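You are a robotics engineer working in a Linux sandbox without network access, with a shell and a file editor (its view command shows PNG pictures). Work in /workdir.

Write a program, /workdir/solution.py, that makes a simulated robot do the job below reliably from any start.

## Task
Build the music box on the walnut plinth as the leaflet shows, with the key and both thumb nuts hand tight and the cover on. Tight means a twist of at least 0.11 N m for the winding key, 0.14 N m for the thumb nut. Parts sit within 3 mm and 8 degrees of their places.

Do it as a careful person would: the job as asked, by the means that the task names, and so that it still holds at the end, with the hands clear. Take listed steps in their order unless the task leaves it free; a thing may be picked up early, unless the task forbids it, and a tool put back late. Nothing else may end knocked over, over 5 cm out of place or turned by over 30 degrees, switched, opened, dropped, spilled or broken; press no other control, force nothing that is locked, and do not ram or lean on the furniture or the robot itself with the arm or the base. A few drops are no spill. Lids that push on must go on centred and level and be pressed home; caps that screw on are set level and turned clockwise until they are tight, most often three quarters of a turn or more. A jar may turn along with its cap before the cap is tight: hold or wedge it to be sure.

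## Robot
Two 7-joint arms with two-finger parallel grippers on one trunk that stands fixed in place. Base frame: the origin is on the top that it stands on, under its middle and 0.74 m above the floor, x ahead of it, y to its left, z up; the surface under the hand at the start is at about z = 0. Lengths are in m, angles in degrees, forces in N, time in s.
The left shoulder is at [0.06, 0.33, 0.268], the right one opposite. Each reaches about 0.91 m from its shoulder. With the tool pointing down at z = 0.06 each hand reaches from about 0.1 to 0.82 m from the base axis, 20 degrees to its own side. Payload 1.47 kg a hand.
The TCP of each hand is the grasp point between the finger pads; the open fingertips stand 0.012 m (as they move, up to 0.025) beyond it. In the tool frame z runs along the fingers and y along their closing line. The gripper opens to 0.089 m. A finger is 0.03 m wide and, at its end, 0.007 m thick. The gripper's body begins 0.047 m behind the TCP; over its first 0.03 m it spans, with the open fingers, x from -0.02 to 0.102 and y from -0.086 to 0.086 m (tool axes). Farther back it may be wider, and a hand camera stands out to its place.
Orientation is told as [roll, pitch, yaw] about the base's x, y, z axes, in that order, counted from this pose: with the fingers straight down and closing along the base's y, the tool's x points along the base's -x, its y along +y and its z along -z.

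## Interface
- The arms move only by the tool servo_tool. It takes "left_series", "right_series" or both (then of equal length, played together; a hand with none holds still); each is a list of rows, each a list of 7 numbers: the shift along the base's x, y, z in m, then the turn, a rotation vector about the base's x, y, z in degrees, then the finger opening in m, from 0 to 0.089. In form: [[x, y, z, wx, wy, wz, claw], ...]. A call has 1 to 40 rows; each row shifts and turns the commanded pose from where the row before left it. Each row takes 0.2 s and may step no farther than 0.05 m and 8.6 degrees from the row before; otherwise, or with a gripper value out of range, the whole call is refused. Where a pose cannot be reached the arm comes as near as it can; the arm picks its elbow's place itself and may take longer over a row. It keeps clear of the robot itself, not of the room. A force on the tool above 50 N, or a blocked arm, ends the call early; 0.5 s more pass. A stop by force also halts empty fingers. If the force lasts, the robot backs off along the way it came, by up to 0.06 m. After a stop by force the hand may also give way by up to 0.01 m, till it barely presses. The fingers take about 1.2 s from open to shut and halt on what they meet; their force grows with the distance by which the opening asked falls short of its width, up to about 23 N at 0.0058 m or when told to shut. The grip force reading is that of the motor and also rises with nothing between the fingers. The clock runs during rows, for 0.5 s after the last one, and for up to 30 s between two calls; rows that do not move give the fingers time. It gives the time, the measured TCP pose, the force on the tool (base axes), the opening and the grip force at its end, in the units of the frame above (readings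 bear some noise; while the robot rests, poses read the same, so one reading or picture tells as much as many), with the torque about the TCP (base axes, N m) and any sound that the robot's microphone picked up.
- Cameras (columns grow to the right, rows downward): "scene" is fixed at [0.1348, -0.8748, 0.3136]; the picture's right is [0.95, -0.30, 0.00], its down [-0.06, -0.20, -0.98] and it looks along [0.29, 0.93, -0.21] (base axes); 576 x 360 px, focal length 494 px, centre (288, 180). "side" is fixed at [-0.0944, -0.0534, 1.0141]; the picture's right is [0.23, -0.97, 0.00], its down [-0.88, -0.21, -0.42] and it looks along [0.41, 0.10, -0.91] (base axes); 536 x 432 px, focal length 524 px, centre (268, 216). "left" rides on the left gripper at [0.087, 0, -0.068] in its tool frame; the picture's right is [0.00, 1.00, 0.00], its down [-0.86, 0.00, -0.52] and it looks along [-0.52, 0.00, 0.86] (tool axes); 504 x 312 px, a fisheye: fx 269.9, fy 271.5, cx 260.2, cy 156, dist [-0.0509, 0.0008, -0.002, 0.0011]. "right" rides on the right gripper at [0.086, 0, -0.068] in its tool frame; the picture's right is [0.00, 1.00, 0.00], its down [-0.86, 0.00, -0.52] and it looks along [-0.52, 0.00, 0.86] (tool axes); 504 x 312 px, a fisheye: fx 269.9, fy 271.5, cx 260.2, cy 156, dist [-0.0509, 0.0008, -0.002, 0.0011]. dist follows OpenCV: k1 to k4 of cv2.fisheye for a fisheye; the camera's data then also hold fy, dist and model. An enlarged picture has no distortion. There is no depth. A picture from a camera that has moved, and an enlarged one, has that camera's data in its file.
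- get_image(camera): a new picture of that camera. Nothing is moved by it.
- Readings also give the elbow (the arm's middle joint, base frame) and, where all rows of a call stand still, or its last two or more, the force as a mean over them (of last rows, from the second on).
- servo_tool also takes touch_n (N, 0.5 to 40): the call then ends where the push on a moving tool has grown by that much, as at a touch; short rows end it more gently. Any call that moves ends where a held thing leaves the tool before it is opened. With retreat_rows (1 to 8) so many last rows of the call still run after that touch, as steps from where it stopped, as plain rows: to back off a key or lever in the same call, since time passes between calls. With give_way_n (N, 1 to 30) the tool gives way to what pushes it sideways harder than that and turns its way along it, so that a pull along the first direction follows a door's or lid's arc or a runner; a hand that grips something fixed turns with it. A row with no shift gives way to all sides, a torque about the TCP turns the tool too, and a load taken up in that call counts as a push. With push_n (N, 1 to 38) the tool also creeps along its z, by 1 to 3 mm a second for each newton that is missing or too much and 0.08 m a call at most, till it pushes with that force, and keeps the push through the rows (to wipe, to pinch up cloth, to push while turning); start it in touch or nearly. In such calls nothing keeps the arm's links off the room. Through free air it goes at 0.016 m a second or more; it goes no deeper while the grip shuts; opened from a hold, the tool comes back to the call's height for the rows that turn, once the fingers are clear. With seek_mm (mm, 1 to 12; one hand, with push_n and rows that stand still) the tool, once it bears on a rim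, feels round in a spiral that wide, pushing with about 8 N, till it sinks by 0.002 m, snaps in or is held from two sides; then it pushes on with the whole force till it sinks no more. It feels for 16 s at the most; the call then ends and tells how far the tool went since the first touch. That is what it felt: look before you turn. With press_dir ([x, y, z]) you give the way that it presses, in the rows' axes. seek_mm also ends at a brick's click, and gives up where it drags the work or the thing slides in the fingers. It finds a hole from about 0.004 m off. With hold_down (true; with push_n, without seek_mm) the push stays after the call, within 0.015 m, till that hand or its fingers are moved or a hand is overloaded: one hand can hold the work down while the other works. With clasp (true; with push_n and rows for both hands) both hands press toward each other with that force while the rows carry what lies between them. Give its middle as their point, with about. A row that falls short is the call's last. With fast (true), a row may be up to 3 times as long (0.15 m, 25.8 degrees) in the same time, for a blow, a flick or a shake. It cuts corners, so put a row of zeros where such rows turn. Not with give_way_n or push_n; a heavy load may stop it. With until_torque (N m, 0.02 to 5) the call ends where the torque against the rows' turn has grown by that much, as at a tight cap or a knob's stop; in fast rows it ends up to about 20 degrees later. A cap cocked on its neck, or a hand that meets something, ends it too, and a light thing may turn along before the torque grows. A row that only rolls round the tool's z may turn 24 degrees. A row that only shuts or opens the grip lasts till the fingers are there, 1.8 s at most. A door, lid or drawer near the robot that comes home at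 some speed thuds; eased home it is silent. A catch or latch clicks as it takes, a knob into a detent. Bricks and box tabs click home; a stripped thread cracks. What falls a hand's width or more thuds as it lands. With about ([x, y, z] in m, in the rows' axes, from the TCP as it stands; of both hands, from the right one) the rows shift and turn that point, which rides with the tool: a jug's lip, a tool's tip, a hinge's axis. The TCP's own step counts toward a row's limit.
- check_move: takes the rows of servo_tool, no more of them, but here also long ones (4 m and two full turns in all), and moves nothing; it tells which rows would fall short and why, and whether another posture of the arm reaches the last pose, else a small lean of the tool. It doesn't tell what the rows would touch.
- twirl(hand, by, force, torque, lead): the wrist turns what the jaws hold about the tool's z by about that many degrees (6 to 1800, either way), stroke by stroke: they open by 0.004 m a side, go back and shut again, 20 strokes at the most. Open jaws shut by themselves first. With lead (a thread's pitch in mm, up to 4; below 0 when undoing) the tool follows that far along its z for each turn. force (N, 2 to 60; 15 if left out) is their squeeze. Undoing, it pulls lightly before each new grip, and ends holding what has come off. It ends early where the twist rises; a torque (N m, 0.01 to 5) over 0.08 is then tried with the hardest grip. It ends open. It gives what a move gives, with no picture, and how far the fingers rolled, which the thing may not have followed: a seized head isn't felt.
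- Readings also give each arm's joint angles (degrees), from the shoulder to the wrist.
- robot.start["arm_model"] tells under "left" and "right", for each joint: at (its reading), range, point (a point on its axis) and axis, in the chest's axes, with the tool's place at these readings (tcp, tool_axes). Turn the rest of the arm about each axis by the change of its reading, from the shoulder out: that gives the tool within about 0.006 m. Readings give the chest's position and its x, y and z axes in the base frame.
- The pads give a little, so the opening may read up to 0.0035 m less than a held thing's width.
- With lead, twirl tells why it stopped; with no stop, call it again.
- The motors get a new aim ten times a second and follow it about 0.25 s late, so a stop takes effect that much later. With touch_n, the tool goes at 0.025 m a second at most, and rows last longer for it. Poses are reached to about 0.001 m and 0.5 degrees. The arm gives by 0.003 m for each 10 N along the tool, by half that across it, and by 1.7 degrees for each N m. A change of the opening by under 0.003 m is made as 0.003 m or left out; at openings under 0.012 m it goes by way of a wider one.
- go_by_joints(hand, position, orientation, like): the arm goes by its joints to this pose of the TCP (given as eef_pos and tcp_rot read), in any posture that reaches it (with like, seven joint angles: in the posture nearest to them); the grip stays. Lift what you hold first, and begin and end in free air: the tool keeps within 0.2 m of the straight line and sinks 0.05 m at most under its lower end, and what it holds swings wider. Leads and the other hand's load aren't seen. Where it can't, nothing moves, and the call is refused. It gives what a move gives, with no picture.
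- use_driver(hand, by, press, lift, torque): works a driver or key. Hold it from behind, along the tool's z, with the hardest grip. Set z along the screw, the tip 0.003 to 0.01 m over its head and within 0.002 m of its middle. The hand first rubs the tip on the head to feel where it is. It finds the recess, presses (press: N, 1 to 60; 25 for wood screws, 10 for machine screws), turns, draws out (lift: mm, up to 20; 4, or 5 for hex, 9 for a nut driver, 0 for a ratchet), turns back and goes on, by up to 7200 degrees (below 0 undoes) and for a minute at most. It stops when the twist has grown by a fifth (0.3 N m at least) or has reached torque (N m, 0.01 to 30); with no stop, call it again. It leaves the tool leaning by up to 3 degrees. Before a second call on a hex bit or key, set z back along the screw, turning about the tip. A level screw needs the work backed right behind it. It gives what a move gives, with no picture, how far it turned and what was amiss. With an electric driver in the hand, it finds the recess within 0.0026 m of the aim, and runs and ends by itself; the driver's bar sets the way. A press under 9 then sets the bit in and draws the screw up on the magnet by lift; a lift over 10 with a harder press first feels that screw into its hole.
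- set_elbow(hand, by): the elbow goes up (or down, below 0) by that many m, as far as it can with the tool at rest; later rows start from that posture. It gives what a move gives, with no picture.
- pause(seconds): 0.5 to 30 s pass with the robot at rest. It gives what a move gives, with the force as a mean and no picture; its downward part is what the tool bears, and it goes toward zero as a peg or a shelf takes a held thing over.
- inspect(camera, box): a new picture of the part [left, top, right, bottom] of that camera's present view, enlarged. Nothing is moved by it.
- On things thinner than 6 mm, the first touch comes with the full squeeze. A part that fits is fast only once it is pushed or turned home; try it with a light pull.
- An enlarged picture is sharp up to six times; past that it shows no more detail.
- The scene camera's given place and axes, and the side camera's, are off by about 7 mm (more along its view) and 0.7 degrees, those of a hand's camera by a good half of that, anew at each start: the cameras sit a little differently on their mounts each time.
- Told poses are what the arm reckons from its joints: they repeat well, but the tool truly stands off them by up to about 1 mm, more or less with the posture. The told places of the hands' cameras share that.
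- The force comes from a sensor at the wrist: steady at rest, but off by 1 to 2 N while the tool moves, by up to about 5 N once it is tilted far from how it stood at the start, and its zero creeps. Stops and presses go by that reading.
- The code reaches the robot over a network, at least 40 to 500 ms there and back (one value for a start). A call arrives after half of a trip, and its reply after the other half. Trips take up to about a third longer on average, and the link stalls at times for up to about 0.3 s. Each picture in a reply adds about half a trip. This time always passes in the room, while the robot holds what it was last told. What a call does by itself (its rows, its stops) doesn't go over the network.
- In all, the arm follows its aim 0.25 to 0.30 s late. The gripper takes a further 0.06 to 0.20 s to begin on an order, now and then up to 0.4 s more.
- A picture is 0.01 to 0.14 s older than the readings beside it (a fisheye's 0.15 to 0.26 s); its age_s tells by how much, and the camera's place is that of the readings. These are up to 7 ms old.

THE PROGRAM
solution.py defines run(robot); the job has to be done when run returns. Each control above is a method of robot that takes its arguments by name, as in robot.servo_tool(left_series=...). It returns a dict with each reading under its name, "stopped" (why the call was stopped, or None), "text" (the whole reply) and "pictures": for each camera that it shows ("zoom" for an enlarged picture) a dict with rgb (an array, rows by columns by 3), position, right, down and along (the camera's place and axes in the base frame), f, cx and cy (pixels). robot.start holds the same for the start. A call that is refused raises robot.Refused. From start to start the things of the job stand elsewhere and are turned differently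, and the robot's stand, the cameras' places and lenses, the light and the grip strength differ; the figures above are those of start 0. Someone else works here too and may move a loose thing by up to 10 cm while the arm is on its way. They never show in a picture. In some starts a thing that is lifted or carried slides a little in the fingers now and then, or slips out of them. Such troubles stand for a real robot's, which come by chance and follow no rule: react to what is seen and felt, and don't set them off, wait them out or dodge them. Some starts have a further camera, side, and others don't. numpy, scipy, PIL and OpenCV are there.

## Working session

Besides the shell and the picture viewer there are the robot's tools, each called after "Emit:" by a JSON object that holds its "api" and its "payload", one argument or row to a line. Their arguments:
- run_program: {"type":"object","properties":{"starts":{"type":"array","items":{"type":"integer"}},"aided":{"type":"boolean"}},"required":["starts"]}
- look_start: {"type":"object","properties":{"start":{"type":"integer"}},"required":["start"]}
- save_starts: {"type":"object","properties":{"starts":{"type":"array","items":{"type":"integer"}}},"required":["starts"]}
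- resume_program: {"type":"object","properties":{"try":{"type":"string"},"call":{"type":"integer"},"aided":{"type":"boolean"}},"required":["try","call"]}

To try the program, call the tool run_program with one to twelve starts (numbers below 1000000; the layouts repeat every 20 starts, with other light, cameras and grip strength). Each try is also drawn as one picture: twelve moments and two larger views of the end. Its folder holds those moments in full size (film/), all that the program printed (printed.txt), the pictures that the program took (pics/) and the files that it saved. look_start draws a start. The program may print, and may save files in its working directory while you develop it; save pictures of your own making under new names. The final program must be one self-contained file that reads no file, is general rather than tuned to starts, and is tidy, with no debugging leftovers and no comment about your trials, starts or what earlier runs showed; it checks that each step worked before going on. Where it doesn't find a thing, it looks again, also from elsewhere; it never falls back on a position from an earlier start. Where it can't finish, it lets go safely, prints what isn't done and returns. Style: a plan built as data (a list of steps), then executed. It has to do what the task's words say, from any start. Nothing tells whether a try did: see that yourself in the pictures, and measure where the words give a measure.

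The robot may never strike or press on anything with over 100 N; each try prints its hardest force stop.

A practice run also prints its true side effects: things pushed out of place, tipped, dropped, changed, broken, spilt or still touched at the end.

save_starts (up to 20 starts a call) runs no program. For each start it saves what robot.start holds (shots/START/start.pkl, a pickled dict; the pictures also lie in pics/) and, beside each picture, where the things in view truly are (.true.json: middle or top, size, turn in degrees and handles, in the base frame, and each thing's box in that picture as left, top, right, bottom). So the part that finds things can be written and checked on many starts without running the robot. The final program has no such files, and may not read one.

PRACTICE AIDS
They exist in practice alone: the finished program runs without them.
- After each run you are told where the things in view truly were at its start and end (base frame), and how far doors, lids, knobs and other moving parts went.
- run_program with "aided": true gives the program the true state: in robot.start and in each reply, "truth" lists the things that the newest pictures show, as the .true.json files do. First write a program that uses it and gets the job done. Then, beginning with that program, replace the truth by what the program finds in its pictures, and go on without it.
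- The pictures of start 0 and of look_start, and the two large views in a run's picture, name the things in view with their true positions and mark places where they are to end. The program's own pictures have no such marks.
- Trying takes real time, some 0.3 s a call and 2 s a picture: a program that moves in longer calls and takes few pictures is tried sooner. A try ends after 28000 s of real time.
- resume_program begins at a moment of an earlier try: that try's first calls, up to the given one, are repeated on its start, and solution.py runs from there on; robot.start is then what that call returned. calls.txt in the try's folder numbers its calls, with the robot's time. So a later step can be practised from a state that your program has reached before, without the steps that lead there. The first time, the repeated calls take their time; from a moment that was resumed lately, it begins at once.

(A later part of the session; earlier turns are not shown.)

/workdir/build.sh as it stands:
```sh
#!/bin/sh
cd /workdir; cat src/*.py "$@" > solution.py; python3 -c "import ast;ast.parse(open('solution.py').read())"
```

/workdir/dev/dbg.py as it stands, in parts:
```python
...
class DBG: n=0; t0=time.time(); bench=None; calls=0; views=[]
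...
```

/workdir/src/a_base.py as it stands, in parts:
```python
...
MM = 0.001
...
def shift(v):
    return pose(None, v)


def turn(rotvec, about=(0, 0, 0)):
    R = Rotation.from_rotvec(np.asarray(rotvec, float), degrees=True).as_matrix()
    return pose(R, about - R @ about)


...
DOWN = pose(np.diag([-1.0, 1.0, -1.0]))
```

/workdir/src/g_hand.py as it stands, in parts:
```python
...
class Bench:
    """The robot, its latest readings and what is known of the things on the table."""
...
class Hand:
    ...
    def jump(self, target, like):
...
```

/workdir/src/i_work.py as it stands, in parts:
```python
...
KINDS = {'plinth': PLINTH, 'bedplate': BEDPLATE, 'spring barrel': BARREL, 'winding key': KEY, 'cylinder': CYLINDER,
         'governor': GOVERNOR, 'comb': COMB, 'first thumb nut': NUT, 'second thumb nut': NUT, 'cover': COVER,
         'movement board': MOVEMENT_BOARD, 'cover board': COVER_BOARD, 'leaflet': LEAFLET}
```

```bash
cd /workdir && cat src/h_look.py src/i_work.py dev/dbg.py dev/e5.py dev/offline.py
```

```text
# ---------------------------------------------------------------------------
# Looking at things
# ---------------------------------------------------------------------------

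SURE = 0.4


def view_from_elsewhere(hand, point, radius, earlier=(), leans=(0, 20, -15)):
    """Takes the hand's camera to a place unlike the earlier views' and looks at a point."""
    distance, options = 0.16 + 0.7 * radius, []
    for yaw, lean in itertools.product(range(0, 360, 30), leans):
        T = turn(Z * yaw) @ turn(Y * lean) @ DOWN
        camera = T @ CAMERA
        T = shift(point - distance * camera[:3, 2] - camera[:3, 3]) @ T
        alike = sum(max(0, 90 - np.linalg.norm(turn_between(camera, view.camera))) for view in earlier)
        sight = point + np.linspace(0.03, 0.15, 13)[:, None] * -camera[:3, 2]
        hidden = any(shape.hull.distance(apply(inverse(P), sight)).min() < 0 for shape, P in hand.bench.standing()
                     if np.linalg.norm(apply(P, shape.middle) - point) > 0.01)
        options.append((alike / 12 + 3 * hidden + (lean != leans[0]), T))
    for _, T in cheapest(options, lambda T: posture_cost(hand, T), 4):
        try:
            hand.travel(T)
            return hand.look(point, radius)
        except NoWay:
            continue
    raise NoWay(f'the {hand.name} camera cannot get a view')


def posture_cost(hand, T):
    Q, costs = hand.postures(T)
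    return (costs + np.abs(Q - hand.joints).max(1) / 200).min() if len(Q) else np.inf


def cheapest(options, extra_cost, count=1):
    """The best few of (cost, option), once a dear extra cost is added; it is only worked out where it can matter."""
    best = []
    for cost, option in sorted(options, key=lambda o: o[0]):
        if len(best) == count and cost >= best[-1][0]:
            break
        cost += extra_cost(option)
        if cost < np.inf:
            best = sorted(best + [(cost, option)], key=lambda o: o[0])[:count]
    return best


def calibrate(hand, plinth):
    """Finds how the camera truly sits on the hand, from views of the plinth all round."""
    sightings = []
    for lean in (-15, 20, -15, 20):
        view = view_from_elsewhere(hand, plinth.middle, 0.125, [v for v, _ in sightings], (lean, 0))
        T = fit(plinth.shape, plinth.pose, [view], (10, 7, 5, 3, 2, 1, 0.7), stiffness(10, (1, 1, 5)))
        sightings.append((view, T))
    hand.mount, plinth.pose, misfits = camera_mount(plinth.shape, sightings)
    hand.bench.level = plinth.pose[2, 3]


def study(hand, thing):
    """Measures a thing's pose from two sides."""
    views = []
    for _ in range(2):
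        views.append(view_from_elsewhere(hand, thing.middle, thing.shape.radius + 0.02, views))
    others = hand.bench.standing(thing)
    thing.pose = fit(thing.shape, thing.pose, views, (6, 4, 3, 2, 1.5, 1, 0.7), others=others)
    return edge_score(thing.shape, thing.pose, views, others=others) > SURE


def track(hand, thing, view, prior, reaches=(2, 1, 0.7)):
    """Corrects a thing's pose from one more view; what is mounted moves with the plinth."""
    bench = hand.bench
    others = bench.standing(thing) + ([(hand.held.shape, hand.pose @ hand.hold)] if hand.held else [])
    T = fit(thing.shape, thing.pose, [view], reaches, prior, others)
    if edge_score(thing.shape, T, [view], others=others) < SURE:
        return False
    moved = T @ inverse(thing.pose)
    for t in bench.things.values():
        if t is thing or t.mounted and thing.mounted:
            t.pose = moved @ t.pose
    return True


def check_hold(hand, view):
    """Measures how the held thing sits in the fingers."""
    thing, tool = hand.held, hand.pose
    T = fit(thing.shape, tool @ hand.hold, [view], (3, 2, 1, 0.7), stiffness((1, 0.3, 1.5), (1.5, 5, 1.5), tool[:3, :3]))
    if edge_score(thing.shape, T, [view]) < SURE:
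        return False
    hand.hold = inverse(tool) @ T
    return True


# ---------------------------------------------------------------------------
# Picking and placing
# ---------------------------------------------------------------------------

@dataclass
class Grasp:
    """The tool's pose in a part's frame, and how wide the fingers are shut on it and open round it (m)."""
    tool: np.ndarray
    width: float
    opening: float


def grasps(thing, start, goal, sunk):
    """(cost, grasp) for a part that is to go from one pose to another; at the goal the fingers may reach so far below it."""
    shape = thing.shape
    for grip, flip, lean in itertools.product(thing.kind.grips, (1, -1), np.arange(-120, 121, 7.5)):
        across = flip * np.array(grip.across, float)
        axes = turn(across * lean) @ pose(np.column_stack([np.cross(across, -Z), across, -Z]))
        tilts = [angle(apply(pose(T[:3, :3]), axes[:3, 2]), -Z) for T in (start, goal)]
        if max(tilts) > 80 or abs(start[2, :3] @ across) > 0.45:
            continue
        for aside in (0, 4, -4, 8, -8, 11, -11, 13, -13):
            depth = grip.depth * MM
            for T, below in ((start, 0), (goal, sunk)):
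                up = T[2, :3] @ axes[:3, :3]
                corners = np.array([(s * 14.5 - aside, t * grip.width / 2, 0) for s in (1, -1) for t in (1, -1)]) * MM
                height = T[2, :3] @ np.multiply(grip.at, MM) - (shape.corners @ T[2, :3]).min() + (corners @ up).min()
                depth = min(depth, (height + below - 0.7 * MM) / -up[2])
            if depth < 1.5 * MM:
                continue
            tool = shift(np.multiply(grip.at, MM)) @ axes @ shift((-aside * MM, 0, depth - fingertip(grip.width) * MM))
            cost = sum(tilts) / 30 + abs(lean) / 20 + (max(tilts) / 40) ** 2 + abs(aside) / 4 + 3 * (1 - depth / (grip.depth * MM))
            yield cost, Grasp(tool, grip.width * MM, (grip.width + 10) * MM)


def gripper_cost(hand, T, grasp, others):
    """The cost of the gripper's coming down to a pose, and of its closing there, among other things."""
    stages = [(grasp.width, 0)] + [(grasp.opening, rise) for rise in (0, 0.012, 0.025, 0.045)]
    room = 0.01
    for opening, rise in stages:
        shape, P = gripper_shape(round(opening / MM)), shift(Z * rise) @ T
        if apply(P, shape.corners)[:, 2].min() < hand.bench.level - 0.7 * MM:
            return np.inf
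        for other, Q in others:
            if np.linalg.norm(apply(Q, other.middle) - T[:3, 3]) < other.radius + 0.2:
                room = min(room, gap(shape, P, other, Q, room))
        if room < -0.7 * MM:
            return np.inf
    costs = hand.postures(T)[1]
    return costs[0] + 0.5 * max(0, 3 - room / MM) if len(costs) else np.inf


def plan_move(hand, thing, goals, sunk):
    """The cost, the part's pose among its twins, the grasp and the goal for the best way to move a part."""
    others = hand.bench.standing(thing)
    placings = {}

    def placing(grasp):
        key = grasp.tool.round(5).tobytes()
        if key not in placings:
            best = cheapest([(0, goal) for goal in goals], lambda goal: gripper_cost(hand, goal @ grasp.tool, grasp, others))
            placings[key] = best[0] if best else (np.inf, None)
        return placings[key]

    def cost_of(option):
        start, grasp = option
        cost = gripper_cost(hand, start @ grasp.tool, grasp, others)
        return cost if cost == np.inf else cost + placing(grasp)[0]

    starts = [thing.pose @ twin for twin in thing.kind.twins] if thing.kind.folds == ROUND else [thing.pose]
    options = [(cost, (start, grasp)) for start in starts for cost, grasp in grasps(thing, start, goals[0], sunk)]
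    for cost, (start, grasp) in cheapest(options, cost_of):
        return cost, start, grasp, placing(grasp)[1]
    raise NoWay(f'the {hand.name} hand has no way to take the {thing.name}')


def lower(hand, target, touch=4.0, pace=1.0 * MM):
    """Goes slowly to a pose; tells whether it touched something on the way."""
    return bool(hand.glide(target, pace, touch_n=touch))


def pick(hand, thing, grasp):
    hand.open_to(grasp.opening)
    hand.travel(thing.pose @ grasp.tool, 0.04)
    for rise in (0.025, 0.004):
        if lower(hand, shift(Z * rise) @ thing.pose @ grasp.tool, 6, 5 * MM):
            raise Trouble(f'the fingers met something on the way to the {thing.name}')
        if not track(hand, thing, hand.look(thing.middle, thing.shape.radius + 0.008), stiffness((0.6, 0.6, 0.3), 0.6)):
            raise Trouble(f'the {thing.name} is not where it was')
    target = thing.pose @ grasp.tool
    hand.settle(shift(Z * 0.004) @ target)
    if lower(hand, target):
        hand.glide(shift(Z * 2 * MM) @ hand.pose)
    else:
        hand.settle(target)
    hand.open_to(0)
    if not -4.5 * MM < hand.width - grasp.width < 2.5 * MM:
        raise Trouble(f'the fingers did not close on the {thing.name}')
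    hand.held, hand.hold = thing, inverse(hand.pose) @ thing.pose
    hand.glide(shift(Z * 0.02) @ hand.pose, 4 * MM)
    if not check_hold(hand, hand.look(apply(hand.pose @ hand.hold, thing.shape.middle), thing.shape.radius + 0.008)):
        raise Trouble(f'the {thing.name} is not seen in the fingers')


def line_up(hand, host, seat, rise):
    """Holds the part straight above its seat, correcting by what the camera sees of both."""
    thing = hand.held
    hand.expect_free(hand.glide(shift(Z * rise) @ host.pose @ seat @ inverse(hand.hold), 4 * MM, touch_n=6))
    held_at = apply(hand.pose @ hand.hold, thing.shape.middle)
    near, wide = hand.look(held_at, thing.shape.radius + 0.008), hand.look(host.middle, 0.09)
    if not check_hold(hand, near):
        raise Trouble(f'the {thing.name} is not seen in the fingers')
    if not track(hand, host, wide, stiffness((1, 1, 0.2), (0.1, 0.1, 1))):
        raise Trouble(f'the {host.name} is not where it was')


def put(hand, host, seat, entry, depth):
    """Lowers the held part to its seat; tells how far above it the part came to rest."""
    hand.travel(shift(Z * entry) @ host.pose @ seat @ inverse(hand.hold), 0.02)
    for rise in (0.012, 0.004):
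        line_up(hand, host, seat, entry + rise)
    target = host.pose @ seat @ inverse(hand.hold)
    hand.settle(shift(Z * (entry + 0.002)) @ target, hand.hold[:3, 3])
    if not lower(hand, shift(Z * (entry - 0.003)) @ target, pace=0.5 * MM):
        lower(hand, shift(Z * (entry - depth - 0.002)) @ target)
    return hand.pose[2, 3] - target[2, 3]


def let_go(hand, opening):
    thing = hand.held
    thing.pose = hand.pose @ hand.hold
    hand.open_to(opening)
    hand.held = None
    hand.glide(shift(Z * 0.05) @ hand.pose, 8 * MM)


def park(hand):
    hand.travel(shift((0.3, 0.36 * hand.side, 0.3)) @ turn(Z * -20 * hand.side) @ DOWN)


KINDS = {'plinth': PLINTH, 'bedplate': BEDPLATE, 'spring barrel': BARREL, 'winding key': KEY, 'cylinder': CYLINDER,
         'governor': GOVERNOR, 'comb': COMB, 'first thumb nut': NUT, 'second thumb nut': NUT, 'cover': COVER,
         'movement board': MOVEMENT_BOARD, 'cover board': COVER_BOARD, 'leaflet': LEAFLET}


# ======== development only ========
import time, pickle, os, sys
from PIL import Image
np.set_printoptions(precision=2,suppress=True,linewidth=200)
def show(T): return f"{np.round(T[:3,3]/MM,2)} {np.round(Rotation.from_matrix(T[:3,:3]).as_euler('xyz',degrees=True),2)}"
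NAMES={id(k.shape):n.split()[-1] for n,k in KINDS.items()}
class DBG: n=0; t0=time.time(); bench=None; calls=0; views=[]
def log(*a): print('[%4d %6.1f %5.0f]'%(DBG.calls,DBG.bench.readings['time_s'] if DBG.bench else 0,time.time()-DBG.t0),*a)
def overlay(v,items):
    im=v.rgb.copy()
    for sh,T in items:
        i=sh.visible(apply(inverse(T),v.eye)); P=apply(T,sh.points[i]); P=P[v.unblocked(P)][::2]; uv=v.project(P)[0]
        for x,y in np.round(uv[v.inside(uv,1)]).astype(int): im[y,x]=(0,255,255); im[y,x+1]=(0,255,255)
    return im
_call=Bench.call
def call(self,control,**k):
    DBG.bench=self; DBG.calls+=1
    try: r=_call(self,control,**k)
    except self.robot.Refused as e: log('REFUSED',control,e); raise
    if control in('servo_tool','go_by_joints','twirl'):
        h=k.get('hand') or ('left' if 'left_series' in k else 'right'); H=[x for x in self.hands if x.name==h][0]
        extra={a:b for a,b in k.items() if a in('touch_n','push_n','until_torque','seek_mm','by','torque','lead')}
        rows=k.get(h+'_series'); d=np.round(np.sum(rows,0)[:6]*[1e3,1e3,1e3,1,1,1],2) if rows else ''
        log(control[:5],h[0],len(rows) if rows else '',d,extra or '','->',np.round(np.array(r[h+'_eef_pos'])*1e3,1),r[h+'_tcp_rot'],'F',r[h+'_force'],'Tz',r[h+'_wrist_torque'][2],'w %.1f'%(r[h+'_grip_width']*1e3),'q',np.round(r[h+'_joint angles']).astype(int),'room %.0f'%(1e3*H.room(H.joints[None],False)[0]),r['stopped'] or '',*[l for l in r['text'].split('\n') if not l.startswith(('left_','right_','chest','time_s','truth'))])
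    return r
Bench.call=call
_fit=fit
def fit(shape,T,views,*a,**k):
    R=_fit(shape,T,views,*a,**k)
    if getattr(DBG,'quiet',False): return R
    others=k.get('others',a[2] if len(a)>2 else ())
    DBG.n+=1; n=NAMES[id(shape)]; o=offset(T,R,shape.middle)
    log(f'FIT {DBG.n} {n}',show(R),'moved',o[:3]/MM,np.degrees(o[3:]),'score %.2f'%edge_score(shape,R,views,others=others))
    Image.fromarray(np.hstack([overlay(v,[(shape,R)]) for v in views])).save(f'fit{DBG.n:03d}_{n}.jpg',quality=90)
    return R
TRUE={'plinth':'walnut plinth','cylinder':'pinned cylinder','governor':'fan governor','comb':'steel comb','cover':'clear cover','leaflet':'music box leaflet','first thumb nut':'thumb nut','second thumb nut':'thumb nut'}
def from_truth(bench,truth):
    truth=list(truth)
    for n,t in bench.things.items():
        m=[x for x in truth if x['name']==TRUE.get(n,n)]
        if not m: log('no truth for',n); continue
        x=m[0]; truth.remove(x); mid=t.shape.middle*(1,1,1)
        if n=='plinth': mid=np.array([0,0,.03])
        tilt=x['tilt'] if n=='winding key' else 0
        t.pose=shift(np.array(x['centre'])+[0,0,0.0007])@turn(Z*x['yaw'])@turn(X*tilt)@shift(-mid)
def run(robot):
    bench=Bench(robot,KINDS); DBG.bench=bench; L,R=bench.hands; T=bench.things
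    from_truth(bench,robot.start['truth']); bench.walls=(-0.75,0.58)
    T['governor'].pose=shift([.163,.196,0.0007])@turn(Z*-13)
    T['spring barrel'].pose=shift([.301,.199,0.0087])
    T['winding key'].pose=shift([.39,.093,.0055])@turn(Z*-15)@turn(X*105)@shift([0,0,-.0115])
    T['plinth'].mounted=True
    park(R); calibrate(L,T['plinth']); log('mount',show(L.mount),show(T['plinth'].pose))
    for name,host,seat,entry in (('bedplate','plinth',(0,0,24),36),('spring barrel','bedplate',(-54,8,6),24)):
        t=T[name]; host=T[host]; seat=shift(np.array(seat)*MM)
        log('study',study(L,t))
        cost,t.pose,g,goal=plan_move(L,t,[host.pose@seat@w for w in t.kind.twins],0)
        log('plan',cost,show(g.tool),show(goal))
        pick(L,t,g); log('hold',show(L.hold),'planned',show(inverse(g.tool)))
        log('put',put(L,host,inverse(host.pose)@goal,entry*MM,entry*MM)/MM)
        let_go(L,g.opening); t.mounted=True
        track(L,t,L.look(t.middle,t.shape.radius+0.01),stiffness(1,1))
        log('rel',show(inverse(host.pose)@t.pose))
    pickle.dump({'poses':{n:(t.pose,t.mounted) for n,t in T.items()},'mounts':[h.mount for h in bench.hands],'level':bench.level},open('state.pkl','wb'))
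import pickle,sys,json,glob
exec(open('/workdir/solution.py').read())
class FakeRobot:
    class Refused(Exception): pass
    def __init__(s,n): s.start=pickle.load(open(f'/workdir/shots/{n}/start.pkl','rb'))
def truth(s):
    out={}
    for f in glob.glob(f'/workdir/shots/{s}/pics/*.true.json'):
        for t in json.load(open(f))['things']: out[t['name'],tuple(t['centre'])]=t
    return list(out.values())
```

View /workdir/start0/pics/000_side.png

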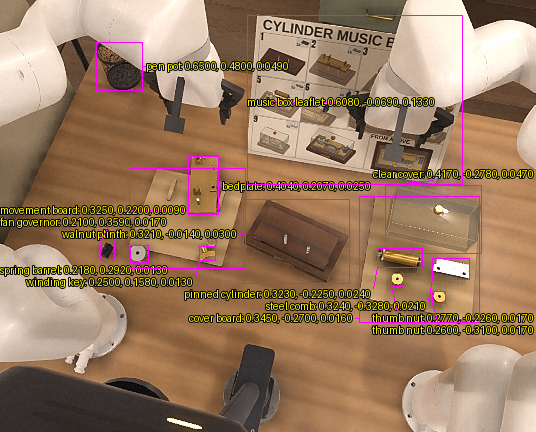

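Emit:
{"api": "run_program", "payload": {
  "starts": [15],
  "aided": true
}}

```text
start 15: the program crashed; ended at 131 s after 79 calls; force stops 0; side effects: none; picture: runs/009_start15/film.png
truly, at the start (base frame, m): walnut plinth middle [0.3, -0.02, 0.03], turned -90.0 degrees; bedplate middle [0.373, 0.22, 0.032], turned -90.0 degrees; spring barrel middle [0.301, 0.199, 0.016], turned -13.0 degrees; pinned cylinder middle [0.322, -0.24, 0.024], turned -87.0 degrees; fan governor middle [0.163, 0.196, 0.017], turned -13.0 degrees; steel comb middle [0.329, -0.343, 0.021], turned -87.0 degrees; clear cover middle [0.409, -0.28, 0.047], turned -87.0 degrees; winding key middle [0.39, 0.093, 0.005], turned -15.0 degrees; thumb nut middle [0.353, -0.147, 0.009], turned 67.0 degrees; thumb nut middle [0.264, -0.329, 0.017], turned -87.0 degrees; movement board middle [0.325, 0.22, 0.009], turned -90.0 degrees; music box leaflet middle [0.59, 0.0, 0.133], turned -88.0 degrees; cover board middle [0.347, -0.284, 0.016], turned -87.0 degrees; pen pot middle [0.65, 0.48, 0.049], turned -70.0 degrees
truly, at the end (base frame, m): walnut plinth middle [0.3, -0.019, 0.03], turned -90.0 degrees; bedplate middle [0.3, -0.019, 0.039], turned -90.0 degrees; spring barrel middle [0.287, 0.197, 0.016], turned -5.0 degrees; pinned cylinder middle [0.322, -0.24, 0.024], turned -87.0 degrees; fan governor middle [0.163, 0.196, 0.017], turned -13.0 degrees; steel comb middle [0.329, -0.343, 0.021], turned -87.0 degrees; clear cover middle [0.409, -0.28, 0.047], turned -87.0 degrees; winding key middle [0.39, 0.093, 0.005], turned -15.0 degrees; thumb nut middle [0.353, -0.147, 0.009], turned 67.0 degrees; thumb nut middle [0.264, -0.329, 0.017],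 turned -87.0 degrees; movement board middle [0.294, 0.22, 0.009], turned -84.0 degrees; cover board middle [0.347, -0.284, 0.016], turned -87.0 degrees; music box leaflet middle [0.59, 0.0, 0.133], turned -88.0 degrees
.6] [3.4, 1.0, -90.2] F [0.3, 0.0, 0.0] Tz 0.0 w 68.0 q [ 45  10  11 139 -11  30 155] room 105  left joints allow a turn about the tool's z of: [360.0, -20.0]
[  66  106.9   113] servo l 8 [ 0.  0. 50.  0.  0.  0.]  -> [298.7 -22.8  97.6] [3.4, 1.0, -90.2] F [0.3, 0.2, -0.1] Tz -0.01 w 68.0 q [ 45   3  12 137  -7  39 152] room 155  left joints allow a turn about the tool's z of: [330.0, -20.0]
[  68  108.3   115] FIT 13 bedplate [299.3  -18.73  25.46] [  0.2    0.15 -90.  ] moved [ 0.12  0.71 -0.62] [-0.17 -0.07 -0.03] score 0.67
[  68  108.3   115] rel [-0.77 -0.33 25.07] [ 0.07  0.3  -0.19]
[  69  111.0   117] go_by l    -> [301.5 209.5 108.8] [0.1, -0.3, -89.8] F [0.2, -0.4, 0.1] Tz 0.0 w 68.0 q [ 26 -30   0 166   1  44 116] room 84 
[  72  115.9   121] go_by l    -> [311.9 199.1 108.4] [0.0, -0.1, 180.0] F [-0.1, 0.2, 0.0] Tz 0.0 w 68.0 q [ 28 -26   0 163   0  43  28] room 91 
[  74  117.3   123] FIT 14 barrel [302.84 203.94  18.14] [14.23 -9.05 -2.3 ] moved [0.54 3.02 9.09] [14.02 -9.29 -1.16] score 0.08
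[  74  117.3   123] study False
[  74  117.3   129] plan 1.1511760484000555 [ 0.   0.  28.6] [180.   0. 180.] [307.28  35.25  31.64] [-0.2  -0.15 90.  ]
[  75  125.0   133] servo l 1 [0. 0. 0. 0. 0. 0.]  -> [311.8 199.2 108.3] [0.0, -0.1, -179.9] F [0.2, -0.2, 0.3] Tz 0.0 w 42.8 q [ 28 -26   0 163   0  43  28] room 91  left joints allow a turn about the tool's z of: [250.0, -190.0]
[  76  127.3   135] go_by l    -> [298.1 196.6  85.3] [-9.2, -14.1, 89.9] F [0.1, 0.0, 0.0] Tz 0.02 w 42.8 q [ 38 -22   0 166 -26  41 -32] room 99 
[  77  129.0   136] servo l 4 [  0.1    0.49 -14.79  -0.05  -0.13   0.05] {'touch_n': 6} -> [297.7 197.8  70.7] [-9.2, -14.0, 90.1] F [0.3, 0.0, 0.2] Tz 0.02 w 42.8 q [ 37 -19   1 166 -28  38 -30] room 109  left joints allow a turn about the tool's z of: [170.0, -250.0]
[  79  130.4   138] FIT 15 barrel [302.71 203.94  18.14] [ -9.33 -14.05  89.99] moved [-0.14  0.    0.  ] [-0.  0.  0.] score 0.01
Traceback (most recent call last):
  File "solution.py", line 1148, in run
    pick(L,t,g); log('hold',show(L.hold),'planned',show(inverse(g.tool)))
    ~~~~^^^^^^^
  File "solution.py", line 1033, in pick
    raise Trouble(f'the {thing.name} is not where it was')
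<run_path>.Trouble: the spring barrel is not where it was
```

```bash
cd /workdir/runs/009_start15 && ls . && cut -c1-260 printed.txt | sed 's/left joints allow.*//' | head -90
```

```text
calls.txt
film
film.png
fit001_plinth.jpg
fit002_plinth.jpg
fit003_plinth.jpg
fit004_plinth.jpg
fit005_bedplate.jpg
fit006_bedplate.jpg
fit007_bedplate.jpg
fit008_bedplate.jpg
fit009_bedplate.jpg
fit010_plinth.jpg
fit011_bedplate.jpg
fit012_plinth.jpg
fit013_bedplate.jpg
fit014_barrel.jpg
fit015_barrel.jpg
pics
printed.txt
solution.py
[   1    6.7     4] go_by r    -> [ 299.9 -359.6  299.5] [0.0, -0.1, 20.1] F [0.1, -0.2, 0.2] Tz 0.0 w 88.8 q [ -7 -48   0 144   0  84 153] room 122 
[   2    9.2     6] go_by l    -> [232.9  18.8 159.7] [0.1, -15.1, -29.9] F [0.2, 0.3, -0.4] Tz -0.01 w 88.8 q [  64  -25    0  157  -14   36 -135] room 98 
[   4   10.5     8] FIT 1 plinth [300.6  -17.47   2.84] [  0.48   0.35 -89.89] moved [0.33 2.34 2.14] [ 0.35 -0.48  0.11] score 0.69
[   5   13.6    10] go_by l    -> [305.6 -11.3 181.7] [0.3, 20.1, 60.2] F [-0.1, 0.1, -0.1] Tz -0.01 w 88.8 q [ 46  -9   0 138  26  49 -90] room 148 
[   7   15.0    12] FIT 2 plinth [297.87 -18.22   2.63] [ -0.21   0.11 -90.14] moved [-2.02  1.72  1.93] [ 0.11  0.21 -0.14] score 0.61
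[   8   19.1    15] go_by l    -> [366.7 -58.6 160.3] [0.2, -15.0, 149.8] F [-0.1, 0.1, 0.3] Tz -0.01 w 88.8 q [ 50  20   0 101   5  73  17] room 161 
[  10   20.4    17] FIT 3 plinth [299.09 -22.57   2.3 ] [ -0.31  -0.28 -89.88] moved [-0.74 -2.42  1.6 ] [-0.28  0.31  0.12] score 0.59
[  11   24.6    19] go_by l    -> [294.7 -28.3 181.1] [0.0, 19.9, -120.2] F [0.2, 0.0, 0.1] Tz 0.01 w 88.8 q [ 64   4   1 120 -18  69 133] room 140 
[  13   25.9    21] FIT 4 plinth [301.96 -21.62   2.11] [  0.05  -0.16 -90.22] moved [ 1.93 -1.53  1.41] [-0.16 -0.05 -0.22] score 0.59
[  13   25.9    21] mount [-1.51  0.2   1.43] [ 0.19 -0.21 -0.37] [299.96 -19.99   0.92] [  0.06   0.01 -89.83]
[  14   29.1    23] go_by l    -> [356.3 249.1 161.9] [-0.1, -0.2, -59.6] F [0.1, 0.2, -0.1] Tz 0.0 w 88.8 q [ 16 -28  -1 154   0  53 136] room 96 
[  17   34.0    28] go_by l    -> [402.3 236.5 162.9] [-0.1, 0.0, -149.9] F [-0.2, 0.2, -0.2] Tz 0.0 w 88.8 q [ 15 -17   0 146   0  51  45] room 112 
[  19   35.4    29] FIT 5 bedplate [373.2  219.91  18.38] [  0.46   0.11 -89.79] moved [ 0.08 -0.12  0.68] [ 0.11 -0.46  0.21] score 0.64
[  19   35.4    29] study True
[  19   35.4    30] plan 1.1742332023031037 [ 2.   0.  22.1] [180.   0. 180.] [299.93 -19.99  24.92] [  0.06   0.01 -89.83]
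[  20   38.0    31] servo l 1 [0. 0. 0. 0. 0. 0.]  -> [402.1 236.6 162.9] [-0.1, 0.0, -149.9] F [0.1, 0.1, -0.2] Tz 0.0 w 68.0 q [ 15 -17   0 146   0  51  46] room 112  
[  21   40.4    33] go_by l    -> [372.7 217.9  80. ] [0.2, -0.1, -89.6] F [0.0, 0.1, 0.1] Tz -0.01 w 68.0 q [ 18 -10   2 156   1  34 110] room 126 
[  22   42.1    34] servo l 4 [  0.33  -0.03 -14.52   0.21  -0.26  -0.19] {'touch_n': 6} -> [373.2 217.8  66.4] [0.8, 0.3, -89.7] F [0.4, 0.2, 0.1] Tz 0.0 w 68.0 q [ 17  -8   3 157   0  30 111] room 130  
[  24   43.5    36] FIT 6 bedplate [372.43 219.71  18.25] [  0.34   0.1  -89.77] moved [-0.73 -0.2  -0.13] [-0.    0.13  0.03] score 0.63
[  25   46.1    37] servo l 6 [ -0.89  -0.14 -22.16  -0.2    0.46  -0.07] {'touch_n': 6} -> [371.7 217.8  43.7] [0.2, 0.4, -90.2] F [0.2, -0.1, -0.1] Tz 0.0 w 68.0 q [ 17  -4   3 157  -1  26 110] room 114  
[  27   47.5    39] FIT 7 bedplate [372.36 219.55  18.04] [  0.32   0.05 -89.79] moved [-0.06 -0.14 -0.21] [-0.05  0.02 -0.02] score 0.56
[  28   49.2    40] servo l 1 [ 0.35 -0.27  0.24 -0.35 -0.02  0.41]  -> [372.  217.7  43.9] [0.2, -0.1, -89.7] F [0.2, 0.0, 0.1] Tz 0.0 w 68.0 q [ 17  -4   3 157   0  26 110] room 114  
[  29   50.2    41] servo l 1 [ 0.25 -0.17  0.24  0.15 -0.12 -0.09]  -> [373.  217.6  43.9] [0.2, -0.1, -89.7] F [0.3, -0.1, 0.4] Tz 0.0 w 68.0 q [ 17  -3   3 157   0  26 110] room 114  
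[  30   51.4    42] servo l 1 [-0.75 -0.07  0.24  0.15 -0.12 -0.09]  -> [372.2 217.7  44.9] [0.2, -0.1, -89.7] F [0.0, 0.2, 0.1] Tz 0.0 w 68.0 q [ 17  -4   3 157   0  26 110] room 115  
[  31   52.5    43] servo l 1 [ 0.05 -0.17 -0.76  0.15 -0.12 -0.09]  -> [372.  216.7  43.5] [0.8, 0.3, -89.7] F [0.0, 0.1, 0.1] Tz 0.0 w 68.0 q [ 17  -4   3 158  -1  25 111] room 113  
[  32   53.6    43] servo l 1 [ 0.25  0.83  0.64 -0.25  0.48 -0.09]  -> [372.4 217.7  44.6] [0.2, -0.1, -90.2] F [0.1, 0.2, -0.1] Tz 0.0 w 68.0 q [ 17  -4   3 157   0  26 109] room 115  
[  33   54.6    44] servo l 1 [-0.15 -0.17 -0.46  0.15 -0.12  0.41]  -> [372.2 217.6  43.6] [0.2, -0.1, -89.7] F [0.1, 0.1, 0.1] Tz 0.0 w 68.0 q [ 17  -4   3 157   0  26 110] room 114  
[  34   56.5    45] servo l 5 [ 0.05 -0.07 -3.46  0.15 -0.12 -0.09] {'touch_n': 4.0} -> [372.7 217.4  40.8] [0.3, 0.4, -89.7] F [0.1, 0.0, 0.1] Tz 0.0 w 68.0 q [ 17  -3   3 157  -1  25 111] room 111  
[  35   57.6    46] servo l 1 [-0.45  0.13 -0.66 -0.35 -0.02 -0.09]  -> [371.4 217.7  39.7] [0.3, -0.1, -89.7] F [0.0, 0.1, 0.3] Tz 0.0 w 68.0 q [ 17  -3   3 158   0  25 110] room 110  
[  36   58.7    47] servo l 1 [ 0.85 -0.17  0.44  0.15 -0.02 -0.09]  -> [372.8 217.5  39.8] [0.3, -0.1, -89.7] F [-0.3, -0.1, 0.2] Tz 0.0 w 68.0 q [ 17  -3   3 157   0  25 110] room 110  
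[  37   59.8    48] servo l 1 [-0.55  0.03  0.34  0.15 -0.02 -0.09]  -> [371.4 217.7  40.6] [0.3, 0.4, -89.7] F [0.0, -0.3, -0.2] Tz 0.0 w 68.0 q [ 17  -3   3 158  -1  25 111] room 111  
[  38   60.9    49] servo l 1 [ 0.85 -0.17 -0.46 -0.35 -0.02 -0.09]  -> [372.8 217.6  39.7] [0.3, -0.1, -90.2] F [0.1, 0.2, -0.1] Tz 0.0 w 68.0 q [ 17  -3   3 157   0  25 109] room 110  
[  39   62.0    49] servo l 1 [-0.55 -0.07  0.44  0.15 -0.02  0.41]  -> [372.7 217.6  39.7] [0.3, -0.1, -89.7] F [0.3, 0.2, -0.1] Tz 0.0 w 68.0 q [ 17  -3   3 158   0  25 110] room 109  
[  40   63.1    50] servo l 1 [-0.45 -0.07  0.44  0.15 -0.02 -0.09]  -> [371.7 216.6  40.7] [0.4, 0.3, -89.7] F [-0.1, -0.1, 0.0] Tz 0.0 w 68.0 q [ 17  -3   3 158  -1  25 111] room 111  
[  41   66.2    55] servo l 1 [0. 0. 0. 0. 0. 0.]  -> [371.5 217.6  40. ] [0.6, 0.3, -89.7] F [0.1, 0.1, -0.5] Tz 0.0 w 58.0 q [ 17  -3   3 158  -1  25 111] room 110  
[  42   69.1    59] servo l 6 [ 0.  0. 20.  0.  0.  0.]  -> [370.8 217.5  60.3] [0.6, 0.3, -89.7] F [-0.1, 0.0, -3.9] Tz 0.0 w 58.0 q [ 17  -7   3 158   0  29 111] room 131  
[  44   70.5    62] FIT 8 bedplate [370.44 220.96  38.99] [ -2.73  -0.43 -89.4 ] moved [-0.54  1.64  0.53] [-0.5   3.15  0.38] score 0.57
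[  44   70.5    62] hold [ 3.35 -0.71 21.42] [176.56   0.73 179.69] planned [ 2.   0.  22.1] [180.   0. 180.]
[  45   72.4    64] servo l 2 [0.   0.   7.96 0.   0.   0.  ]  -> [371.7 217.6  68.7] [0.7, 0.3, -89.7] F [0.1, 0.2, -4.0] Tz -0.01 w 58.0 q [ 17  -9   3 157   0  31 111] room 129  
[  46   74.2    67] go_by l    -> [298.6 -24.4 101.7] [3.2, 0.7, -90.4] F [0.1, 0.1, -3.9] Tz 0.0 w 58.0 q [ 45   3  12 137  -6  39 151] room 159 
[  47   75.7    68] servo l 3 [ 0.73  0.78 -7.4   0.05 -0.3   0.3 ] {'touch_n': 6} -> [299.6 -22.7  94.5] [3.6, 0.7, -89.8] F [0.0, 0.0, -3.8] Tz 0.0 w 58.0 q [ 45   3  12 138  -7  38 152] room 151  
[  51   79.0    74] FIT 9 bedplate [300.11 -19.05  73.44] [  0.12   0.03 -89.57] moved [-0.2   0.12  0.12] [ 0.08  0.04 -0.03] score 0.59
[  51   79.0    75] FIT 10 plinth [299.36 -20.15   0.95] [  0.06   0.02 -89.82] moved [-0.6  -0.17  0.02] [0.01 0.   0.01] score 0.68
[  52   81.3    77] servo l 4 [-0.77 -1.1  -8.49 -0.02  0.07 -0.25] {'touch_n': 6} -> [299.7 -23.8  86.3] [3.6, 0.7, -89.8] F [0.2, 0.4, -3.7] Tz 0.0 w 58.0 q [ 45   5  12 138  -8  36 153] room 143  
[  56   84.5    83] FIT 11 bedplate [300.21 -20.1   64.96] [  0.33   0.02 -89.57] moved [ 0.05 -0.15 -0.18] [-0.01 -0.2   0.  ] score 0.60
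[  56   84.5    83] FIT 12 plinth [299.52 -20.15   1.01] [  0.06   0.03 -89.78] moved [ 0.16 -0.    0.06] [ 0.01 -0.    0.04] score 0.68
[  57   86.2    85] servo l 1 [-0.63 -0.06 -1.95  0.    0.27 -0.21]  -> [298.5 -23.9  84.9] [3.6, 0.6, -90.4] F [0.3, 0.0, -3.9] Tz 0.01 w 58.0 q [ 45   5  12 138  -8  36 153] room 142  
[  58   87.3    87] servo l 1 [ 0.57  0.14 -0.45  0.1   0.27  0.39]  -> [299.9 -23.5  84.4] [3.1, 0.7, -89.8] F [0.1, 0.1, -3.8] Tz 0.01 w 58.0 q [ 45   5  12 138  -7  36 152] room 141  
[  59   88.4    88] servo l 1 [-0.83 -0.26  0.05  0.   -0.23 -0.21]  -> [298.1 -24.5  84.2] [3.1, 0.7, -89.9] F [0.1, 0.3, -3.8] Tz 0.0 w 58.0 q [ 45   5  12 138  -7  36 153] room 141  
[  60   89.5    90] servo l 1 [ 0.97  0.74  0.25  0.   -0.23 -0.11]  -> [299.4 -23.6  83.6] [3.6, 0.6, -90.3] F [0.1, 0.2, -3.9] Tz 0.0 w 58.0 q [ 45   5  12 138  -8  36 153] room 141  
[  61   90.7    91] servo l 1 [-0.33 -0.16  0.85  0.1   0.27  0.29]  -> [299.4 -23.5  84.4] [3.6, 1.1, -89.8] F [0.3, 0.1, -3.7] Tz 0.0 w 58.0 q [ 45   5  12 138  -8  36 154] room 141  
[  62   91.8    92] servo l 1 [-0.33 -0.26  0.05 -0.4   0.27 -0.21]  -> [299.6 -24.5  85.5] [3.1, 0.6, -89.8] F [0.1, 0.0, -3.8] Tz 0.0 w 58.0 q [ 45   5  12 138  -7  36 152] room 142  
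[  63   95.5    97] servo l 14 [-0.53  0.74 -6.05  0.1  -0.23 -0.21] {'touch_n': 4.0} -> [298.9 -23.3  79.3] [3.0, 0.5, -90.3] F [0.0, -2.8, -2.9] Tz 0.06 w 58.0 q [ 45   6  12 138  -7  35 152] room 136  
[  64  103.1   110] servo l 36 [  0.17  -0.46 -34.85   0.2   -0.33   0.29] {'touch_n': 4.0} -> [298.7 -23.1  47.5] [3.4, 1.0, -90.2] F [0.2, 0.1, -2.2] Tz 0.01 w 58.0 q [ 45  10  11 139 -11  30 155] room 105 stopped in row 34 (left hand): the force on the tool
[  64  103.1   110] put 1.0524818771771998
[  65  104.4   111] servo l 1 [0. 0. 0. 0. 0. 0.]  -> [298.8 -23.2  47.6] [3.4, 1.0, -90.2] F [0.3, 0.0, 0.0] Tz 0.0 w 68.0 q [ 45  10  11 139 -11  30 155] room 105  
[  66  106.9   113] servo l 8 [ 0.  0. 50.  0.  0.  0.]  -> [298.7 -22.8  97.6] [3.4, 1.0, -90.2] F [0.3, 0.2, -0.1] Tz -0.01 w 68.0 q [ 45   3  12 137  -7  39 152] room 155  
[  68  108.3   115] FIT 13 bedplate [299.3  -18.73  25.46] [  0.2    0.15 -90.  ] moved [ 0.12  0.71 -0.62] [-0.17 -0.07 -0.03] score 0.67
[  68  108.3   115] rel [-0.77 -0.33 25.07] [ 0.07  0.3  -0.19]
[  69  111.0   117] go_by l    -> [301.5 209.5 108.8] [0.1, -0.3, -89.8] F [0.2, -0.4, 0.1] Tz 0.0 w 68.0 q [ 26 -30   0 166   1  44 116] room 84 
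[  72  115.9   121] go_by l    -> [311.9 199.1 108.4] [0.0, -0.1, 180.0] F [-0.1, 0.2, 0.0] Tz 0.0 w 68.0 q [ 28 -26   0 163   0  43  28] room 91 
[  74  117.3   123] FIT 14 barrel [302.84 203.94  18.14] [14.23 -9.05 -2.3 ] moved [0.54 3.02 9.09] [14.02 -9.29 -1.16] score 0.08
[  74  117.3   123] study False
[  74  117.3   129] plan 1.1511760484000555 [ 0.   0.  28.6] [180.   0. 180.] [307.28  35.25  31.64] [-0.2  -0.15 90.  ]
[  75  125.0   133] servo l 1 [0. 0. 0. 0. 0. 0.]  -> [311.8 199.2 108.3] [0.0, -0.1, -179.9] F [0.2, -0.2, 0.3] Tz 0.0 w 42.8 q [ 28 -26   0 163   0  43  28] room 91  
[  76  127.3   135] go_by l    -> [298.1 196.6  85.3] [-9.2, -14.1, 89.9] F [0.1, 0.0, 0.0] Tz 0.02 w 42.8 q [ 38 -22   0 166 -26  41 -32] room 99 
[  77  129.0   136] servo l 4 [  0.1    0.49 -14.79  -0.05  -0.13   0.05] {'touch_n': 6} -> [297.7 197.8  70.7] [-9.2, -14.0, 90.1] F [0.3, 0.0, 0.2] Tz 0.02 w 42.8 q [ 37 -19   1 166 -28  38 -30] room 109  
[  79  130.4   138] FIT 15 barrel [302.71 203.94  18.14] [ -9.33 -14.05  89.99] moved [-0.14  0.    0.  ] [-0.  0.  0.] score 0.01
Traceback (most recent call last):
  File "solution.py", line 1148, in run
    pick(L,t,g); log('hold',show(L.hold),'planned',show(inverse(g.tool)))
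    ~~~~^^^^^^^
  File "solution.py", line 1033, in pick
    raise Trouble(f'the {thing.name} is not where it was')
<run_path>.Trouble: the spring barrel is not where it was
```

View /workdir/runs/009_start15/film.png

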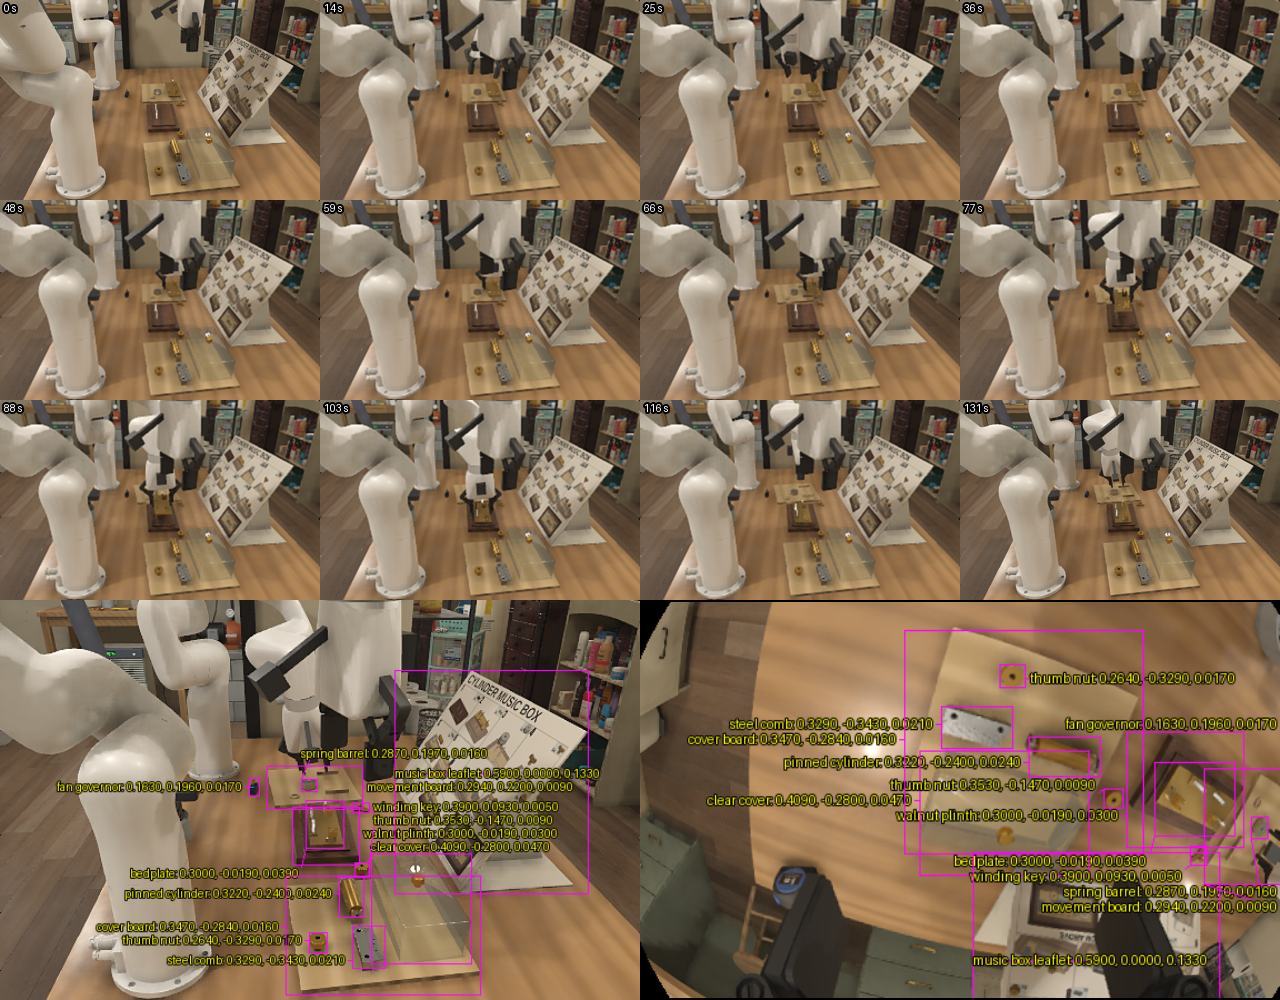

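```bash
cd /workdir && cat > dev/e6.py <<'EOF'
def run(robot):
    bench=Bench(robot,KINDS); DBG.bench=bench; L,R=bench.hands
    L.jump(shift((0.3,0.1,0.2))@turn(Z*-93)@DOWN,np.array([30,-10,0,140,0,50,120.]))
    for ax in (0,2,3,5):
        for s in [1]*12+[-1]*12:
            d=np.zeros(6); d[ax]=s*(0.2*MM if ax<3 else 0.1)
            r=robot.servo_tool(left_series=[[*d,0.089]])
            print(ax,s,r['left_eef_pos'],r['left_tcp_rot'],r['left_joint angles'], np.round(np.array(r['pictures']['left']['position'])*1e3,2) if 'left' in r['pictures'] else '')
    print(r['text'])
EOF
./build.sh dev/dbg.py dev/e6.py
```

```text
(no output)
```

Emit:
{"api": "run_program", "payload": {
  "starts": [15]
}}

```text
start 15: the program ran to its end; ended at 113 s after 97 calls; force stops 0; side effects: none; picture: runs/010_start15/film.png
truly, at the start (base frame, m): walnut plinth middle [0.3, -0.02, 0.03], turned -90.0 degrees; bedplate middle [0.373, 0.22, 0.032], turned -90.0 degrees; spring barrel middle [0.301, 0.199, 0.016], turned -13.0 degrees; pinned cylinder middle [0.322, -0.24, 0.024], turned -87.0 degrees; fan governor middle [0.163, 0.196, 0.017], turned -13.0 degrees; steel comb middle [0.329, -0.343, 0.021], turned -87.0 degrees; clear cover middle [0.409, -0.28, 0.047], turned -87.0 degrees; winding key middle [0.39, 0.093, 0.005], turned -15.0 degrees; thumb nut middle [0.353, -0.147, 0.009], turned 67.0 degrees; thumb nut middle [0.264, -0.329, 0.017], turned -87.0 degrees; movement board middle [0.325, 0.22, 0.009], turned -90.0 degrees; music box leaflet middle [0.59, 0.0, 0.133], turned -88.0 degrees; cover board middle [0.347, -0.284, 0.016], turned -87.0 degrees; pen pot middle [0.65, 0.48, 0.049], turned -70.0 degrees
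truly, at the end (base frame, m): walnut plinth middle [0.3, -0.02, 0.03], turned -90.0 degrees; bedplate middle [0.373, 0.22, 0.032], turned -90.0 degrees; spring barrel middle [0.301, 0.199, 0.016], turned -13.0 degrees; pinned cylinder middle [0.322, -0.24, 0.024], turned -87.0 degrees; fan governor middle [0.163, 0.196, 0.017], turned -13.0 degrees; steel comb middle [0.329, -0.343, 0.021], turned -87.0 degrees; clear cover middle [0.409, -0.28, 0.047], turned -87.0 degrees; winding key middle [0.39, 0.093, 0.005], turned -15.0 degrees; thumb nut middle [0.353, -0.147, 0.009], turned 67.0 degrees; thumb nut middle [0.264, -0.329, 0.017], turned -87.0 degrees; movement board middle [0.325, 0.22, 0.009], turned -90.0 degrees; music box leaflet middle [0.59, 0.0, 0.133], turned -88.0 degrees; cover board middle [0.347, -0.284, 0.016], turned -87.0 degrees
997] [0.2, 0.0, -92.6] [37.7, -25.5, 5.7, 146.1, 2.7, 59.1, 128.9] 
5 1 [0.3001, 0.0998, 0.1997] [0.2, 0.0, -92.6] [37.7, -25.5, 5.7, 146.1, 2.7, 59.1, 128.9] 
5 1 [0.3001, 0.0998, 0.1997] [0.2, 0.0, -92.1] [37.6, -25.5, 5.8, 146.1, 2.7, 59.1, 129.4] 
5 1 [0.3001, 0.0998, 0.1997] [0.2, 0.0, -92.1] [37.6, -25.5, 5.8, 146.1, 2.7, 59.1, 129.4] 
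5 1 [0.3001, 0.0998, 0.1997] [0.2, 0.0, -92.1] [37.6, -25.5, 5.8, 146.1, 2.7, 59.1, 129.4] 
5 1 [0.3001, 0.0998, 0.1997] [0.2, 0.0, -92.1] [37.6, -25.5, 5.8, 146.1, 2.7, 59.1, 129.4] 
5 1 [0.3001, 0.0998, 0.1997] [0.2, 0.0, -92.1] [37.6, -25.5, 5.8, 146.1, 2.7, 59.1, 129.4] 
5 -1 [0.3001, 0.0998, 0.1997] [0.2, 0.0, -92.1] [37.6, -25.5, 5.8, 146.1, 2.7, 59.1, 129.4] 
5 -1 [0.3001, 0.0998, 0.1997] [0.2, 0.0, -92.1] [37.6, -25.5, 5.8, 146.1, 2.7, 59.1, 129.4] 
5 -1 [0.3001, 0.0998, 0.1997] [0.2, 0.0, -92.1] [37.6, -25.5, 5.8, 146.1, 2.7, 59.1, 129.4] 
5 -1 [0.3001, 0.0998, 0.1997] [0.2, 0.0, -92.1] [37.6, -25.5, 5.8, 146.1, 2.7, 59.1, 129.4] 
5 -1 [0.3001, 0.0998, 0.1997] [0.2, 0.0, -92.1] [37.6, -25.5, 5.8, 146.1, 2.7, 59.1, 129.4] 
5 -1 [0.3001, 0.0998, 0.1997] [0.2, 0.0, -92.1] [37.6, -25.5, 5.8, 146.1, 2.7, 59.1, 129.4] 
5 -1 [0.3001, 0.0998, 0.1996] [0.2, 0.0, -92.6] [37.7, -25.5, 5.8, 146.2, 2.7, 59.1, 128.9] 
5 -1 [0.3001, 0.0998, 0.1996] [0.2, 0.0, -92.6] [37.7, -25.5, 5.8, 146.2, 2.7, 59.1, 128.9] 
5 -1 [0.3001, 0.0998, 0.1996] [0.2, 0.0, -92.6] [37.7, -25.5, 5.8, 146.2, 2.7, 59.1, 128.9] 
5 -1 [0.3001, 0.0998, 0.1996] [0.2, 0.0, -92.6] [37.7, -25.5, 5.8, 146.2, 2.7, 59.1, 128.9] 
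5 -1 [0.3001, 0.0998, 0.1996] [0.2, 0.0, -92.6] [37.7, -25.5, 5.8, 146.2, 2.7, 59.1, 128.9] 
5 -1 [0.3001, 0.0998, 0.1996] [0.2, 0.0, -93.1] [37.8, -25.5, 5.7, 146.2, 2.7, 59.1, 128.4] 
time_s: 112.4
left_eef_pos: [0.3001, 0.0998, 0.1996]
left_tcp_rot: [0.2, 0.0, -93.1]
left_force: [0.2, 0.1, 0.2]
left_wrist_torque: [-0.01, 0.03, -0.01]
left_grip_width: 0.0888
left_grasp_force: 0.0
left_joint angles: [37.8, -25.5, 5.7, 146.2, 2.7, 59.1, 128.4]
left_elbow: [-0.005, 0.3739, 0.555]
right_eef_pos: [0.3634, -0.1447, 0.3181]
right_tcp_rot: [-0.1, -0.1, 0.2]
right_force: [0.2, -0.2, 0.0]
right_wrist_torque: [0.03, 0.03, 0.0]
right_grip_width: 0.0888
right_grasp_force: 0.1
right_joint angles: [62.1, -26.9, -24.3, 125.3, -11.1, 79.8, -138.0]
right_elbow: [0.037, -0.4201, 0.551]
left joints allow a turn about the tool's z of: [360.0, -90.0]
chest position: [-0.0001, -0.0001, 0.2679]
chest axes: [[1.0, 0.0, 0.0], [0.0, 1.0, 0.0], [0.0, 0.0, 1.0]]
```

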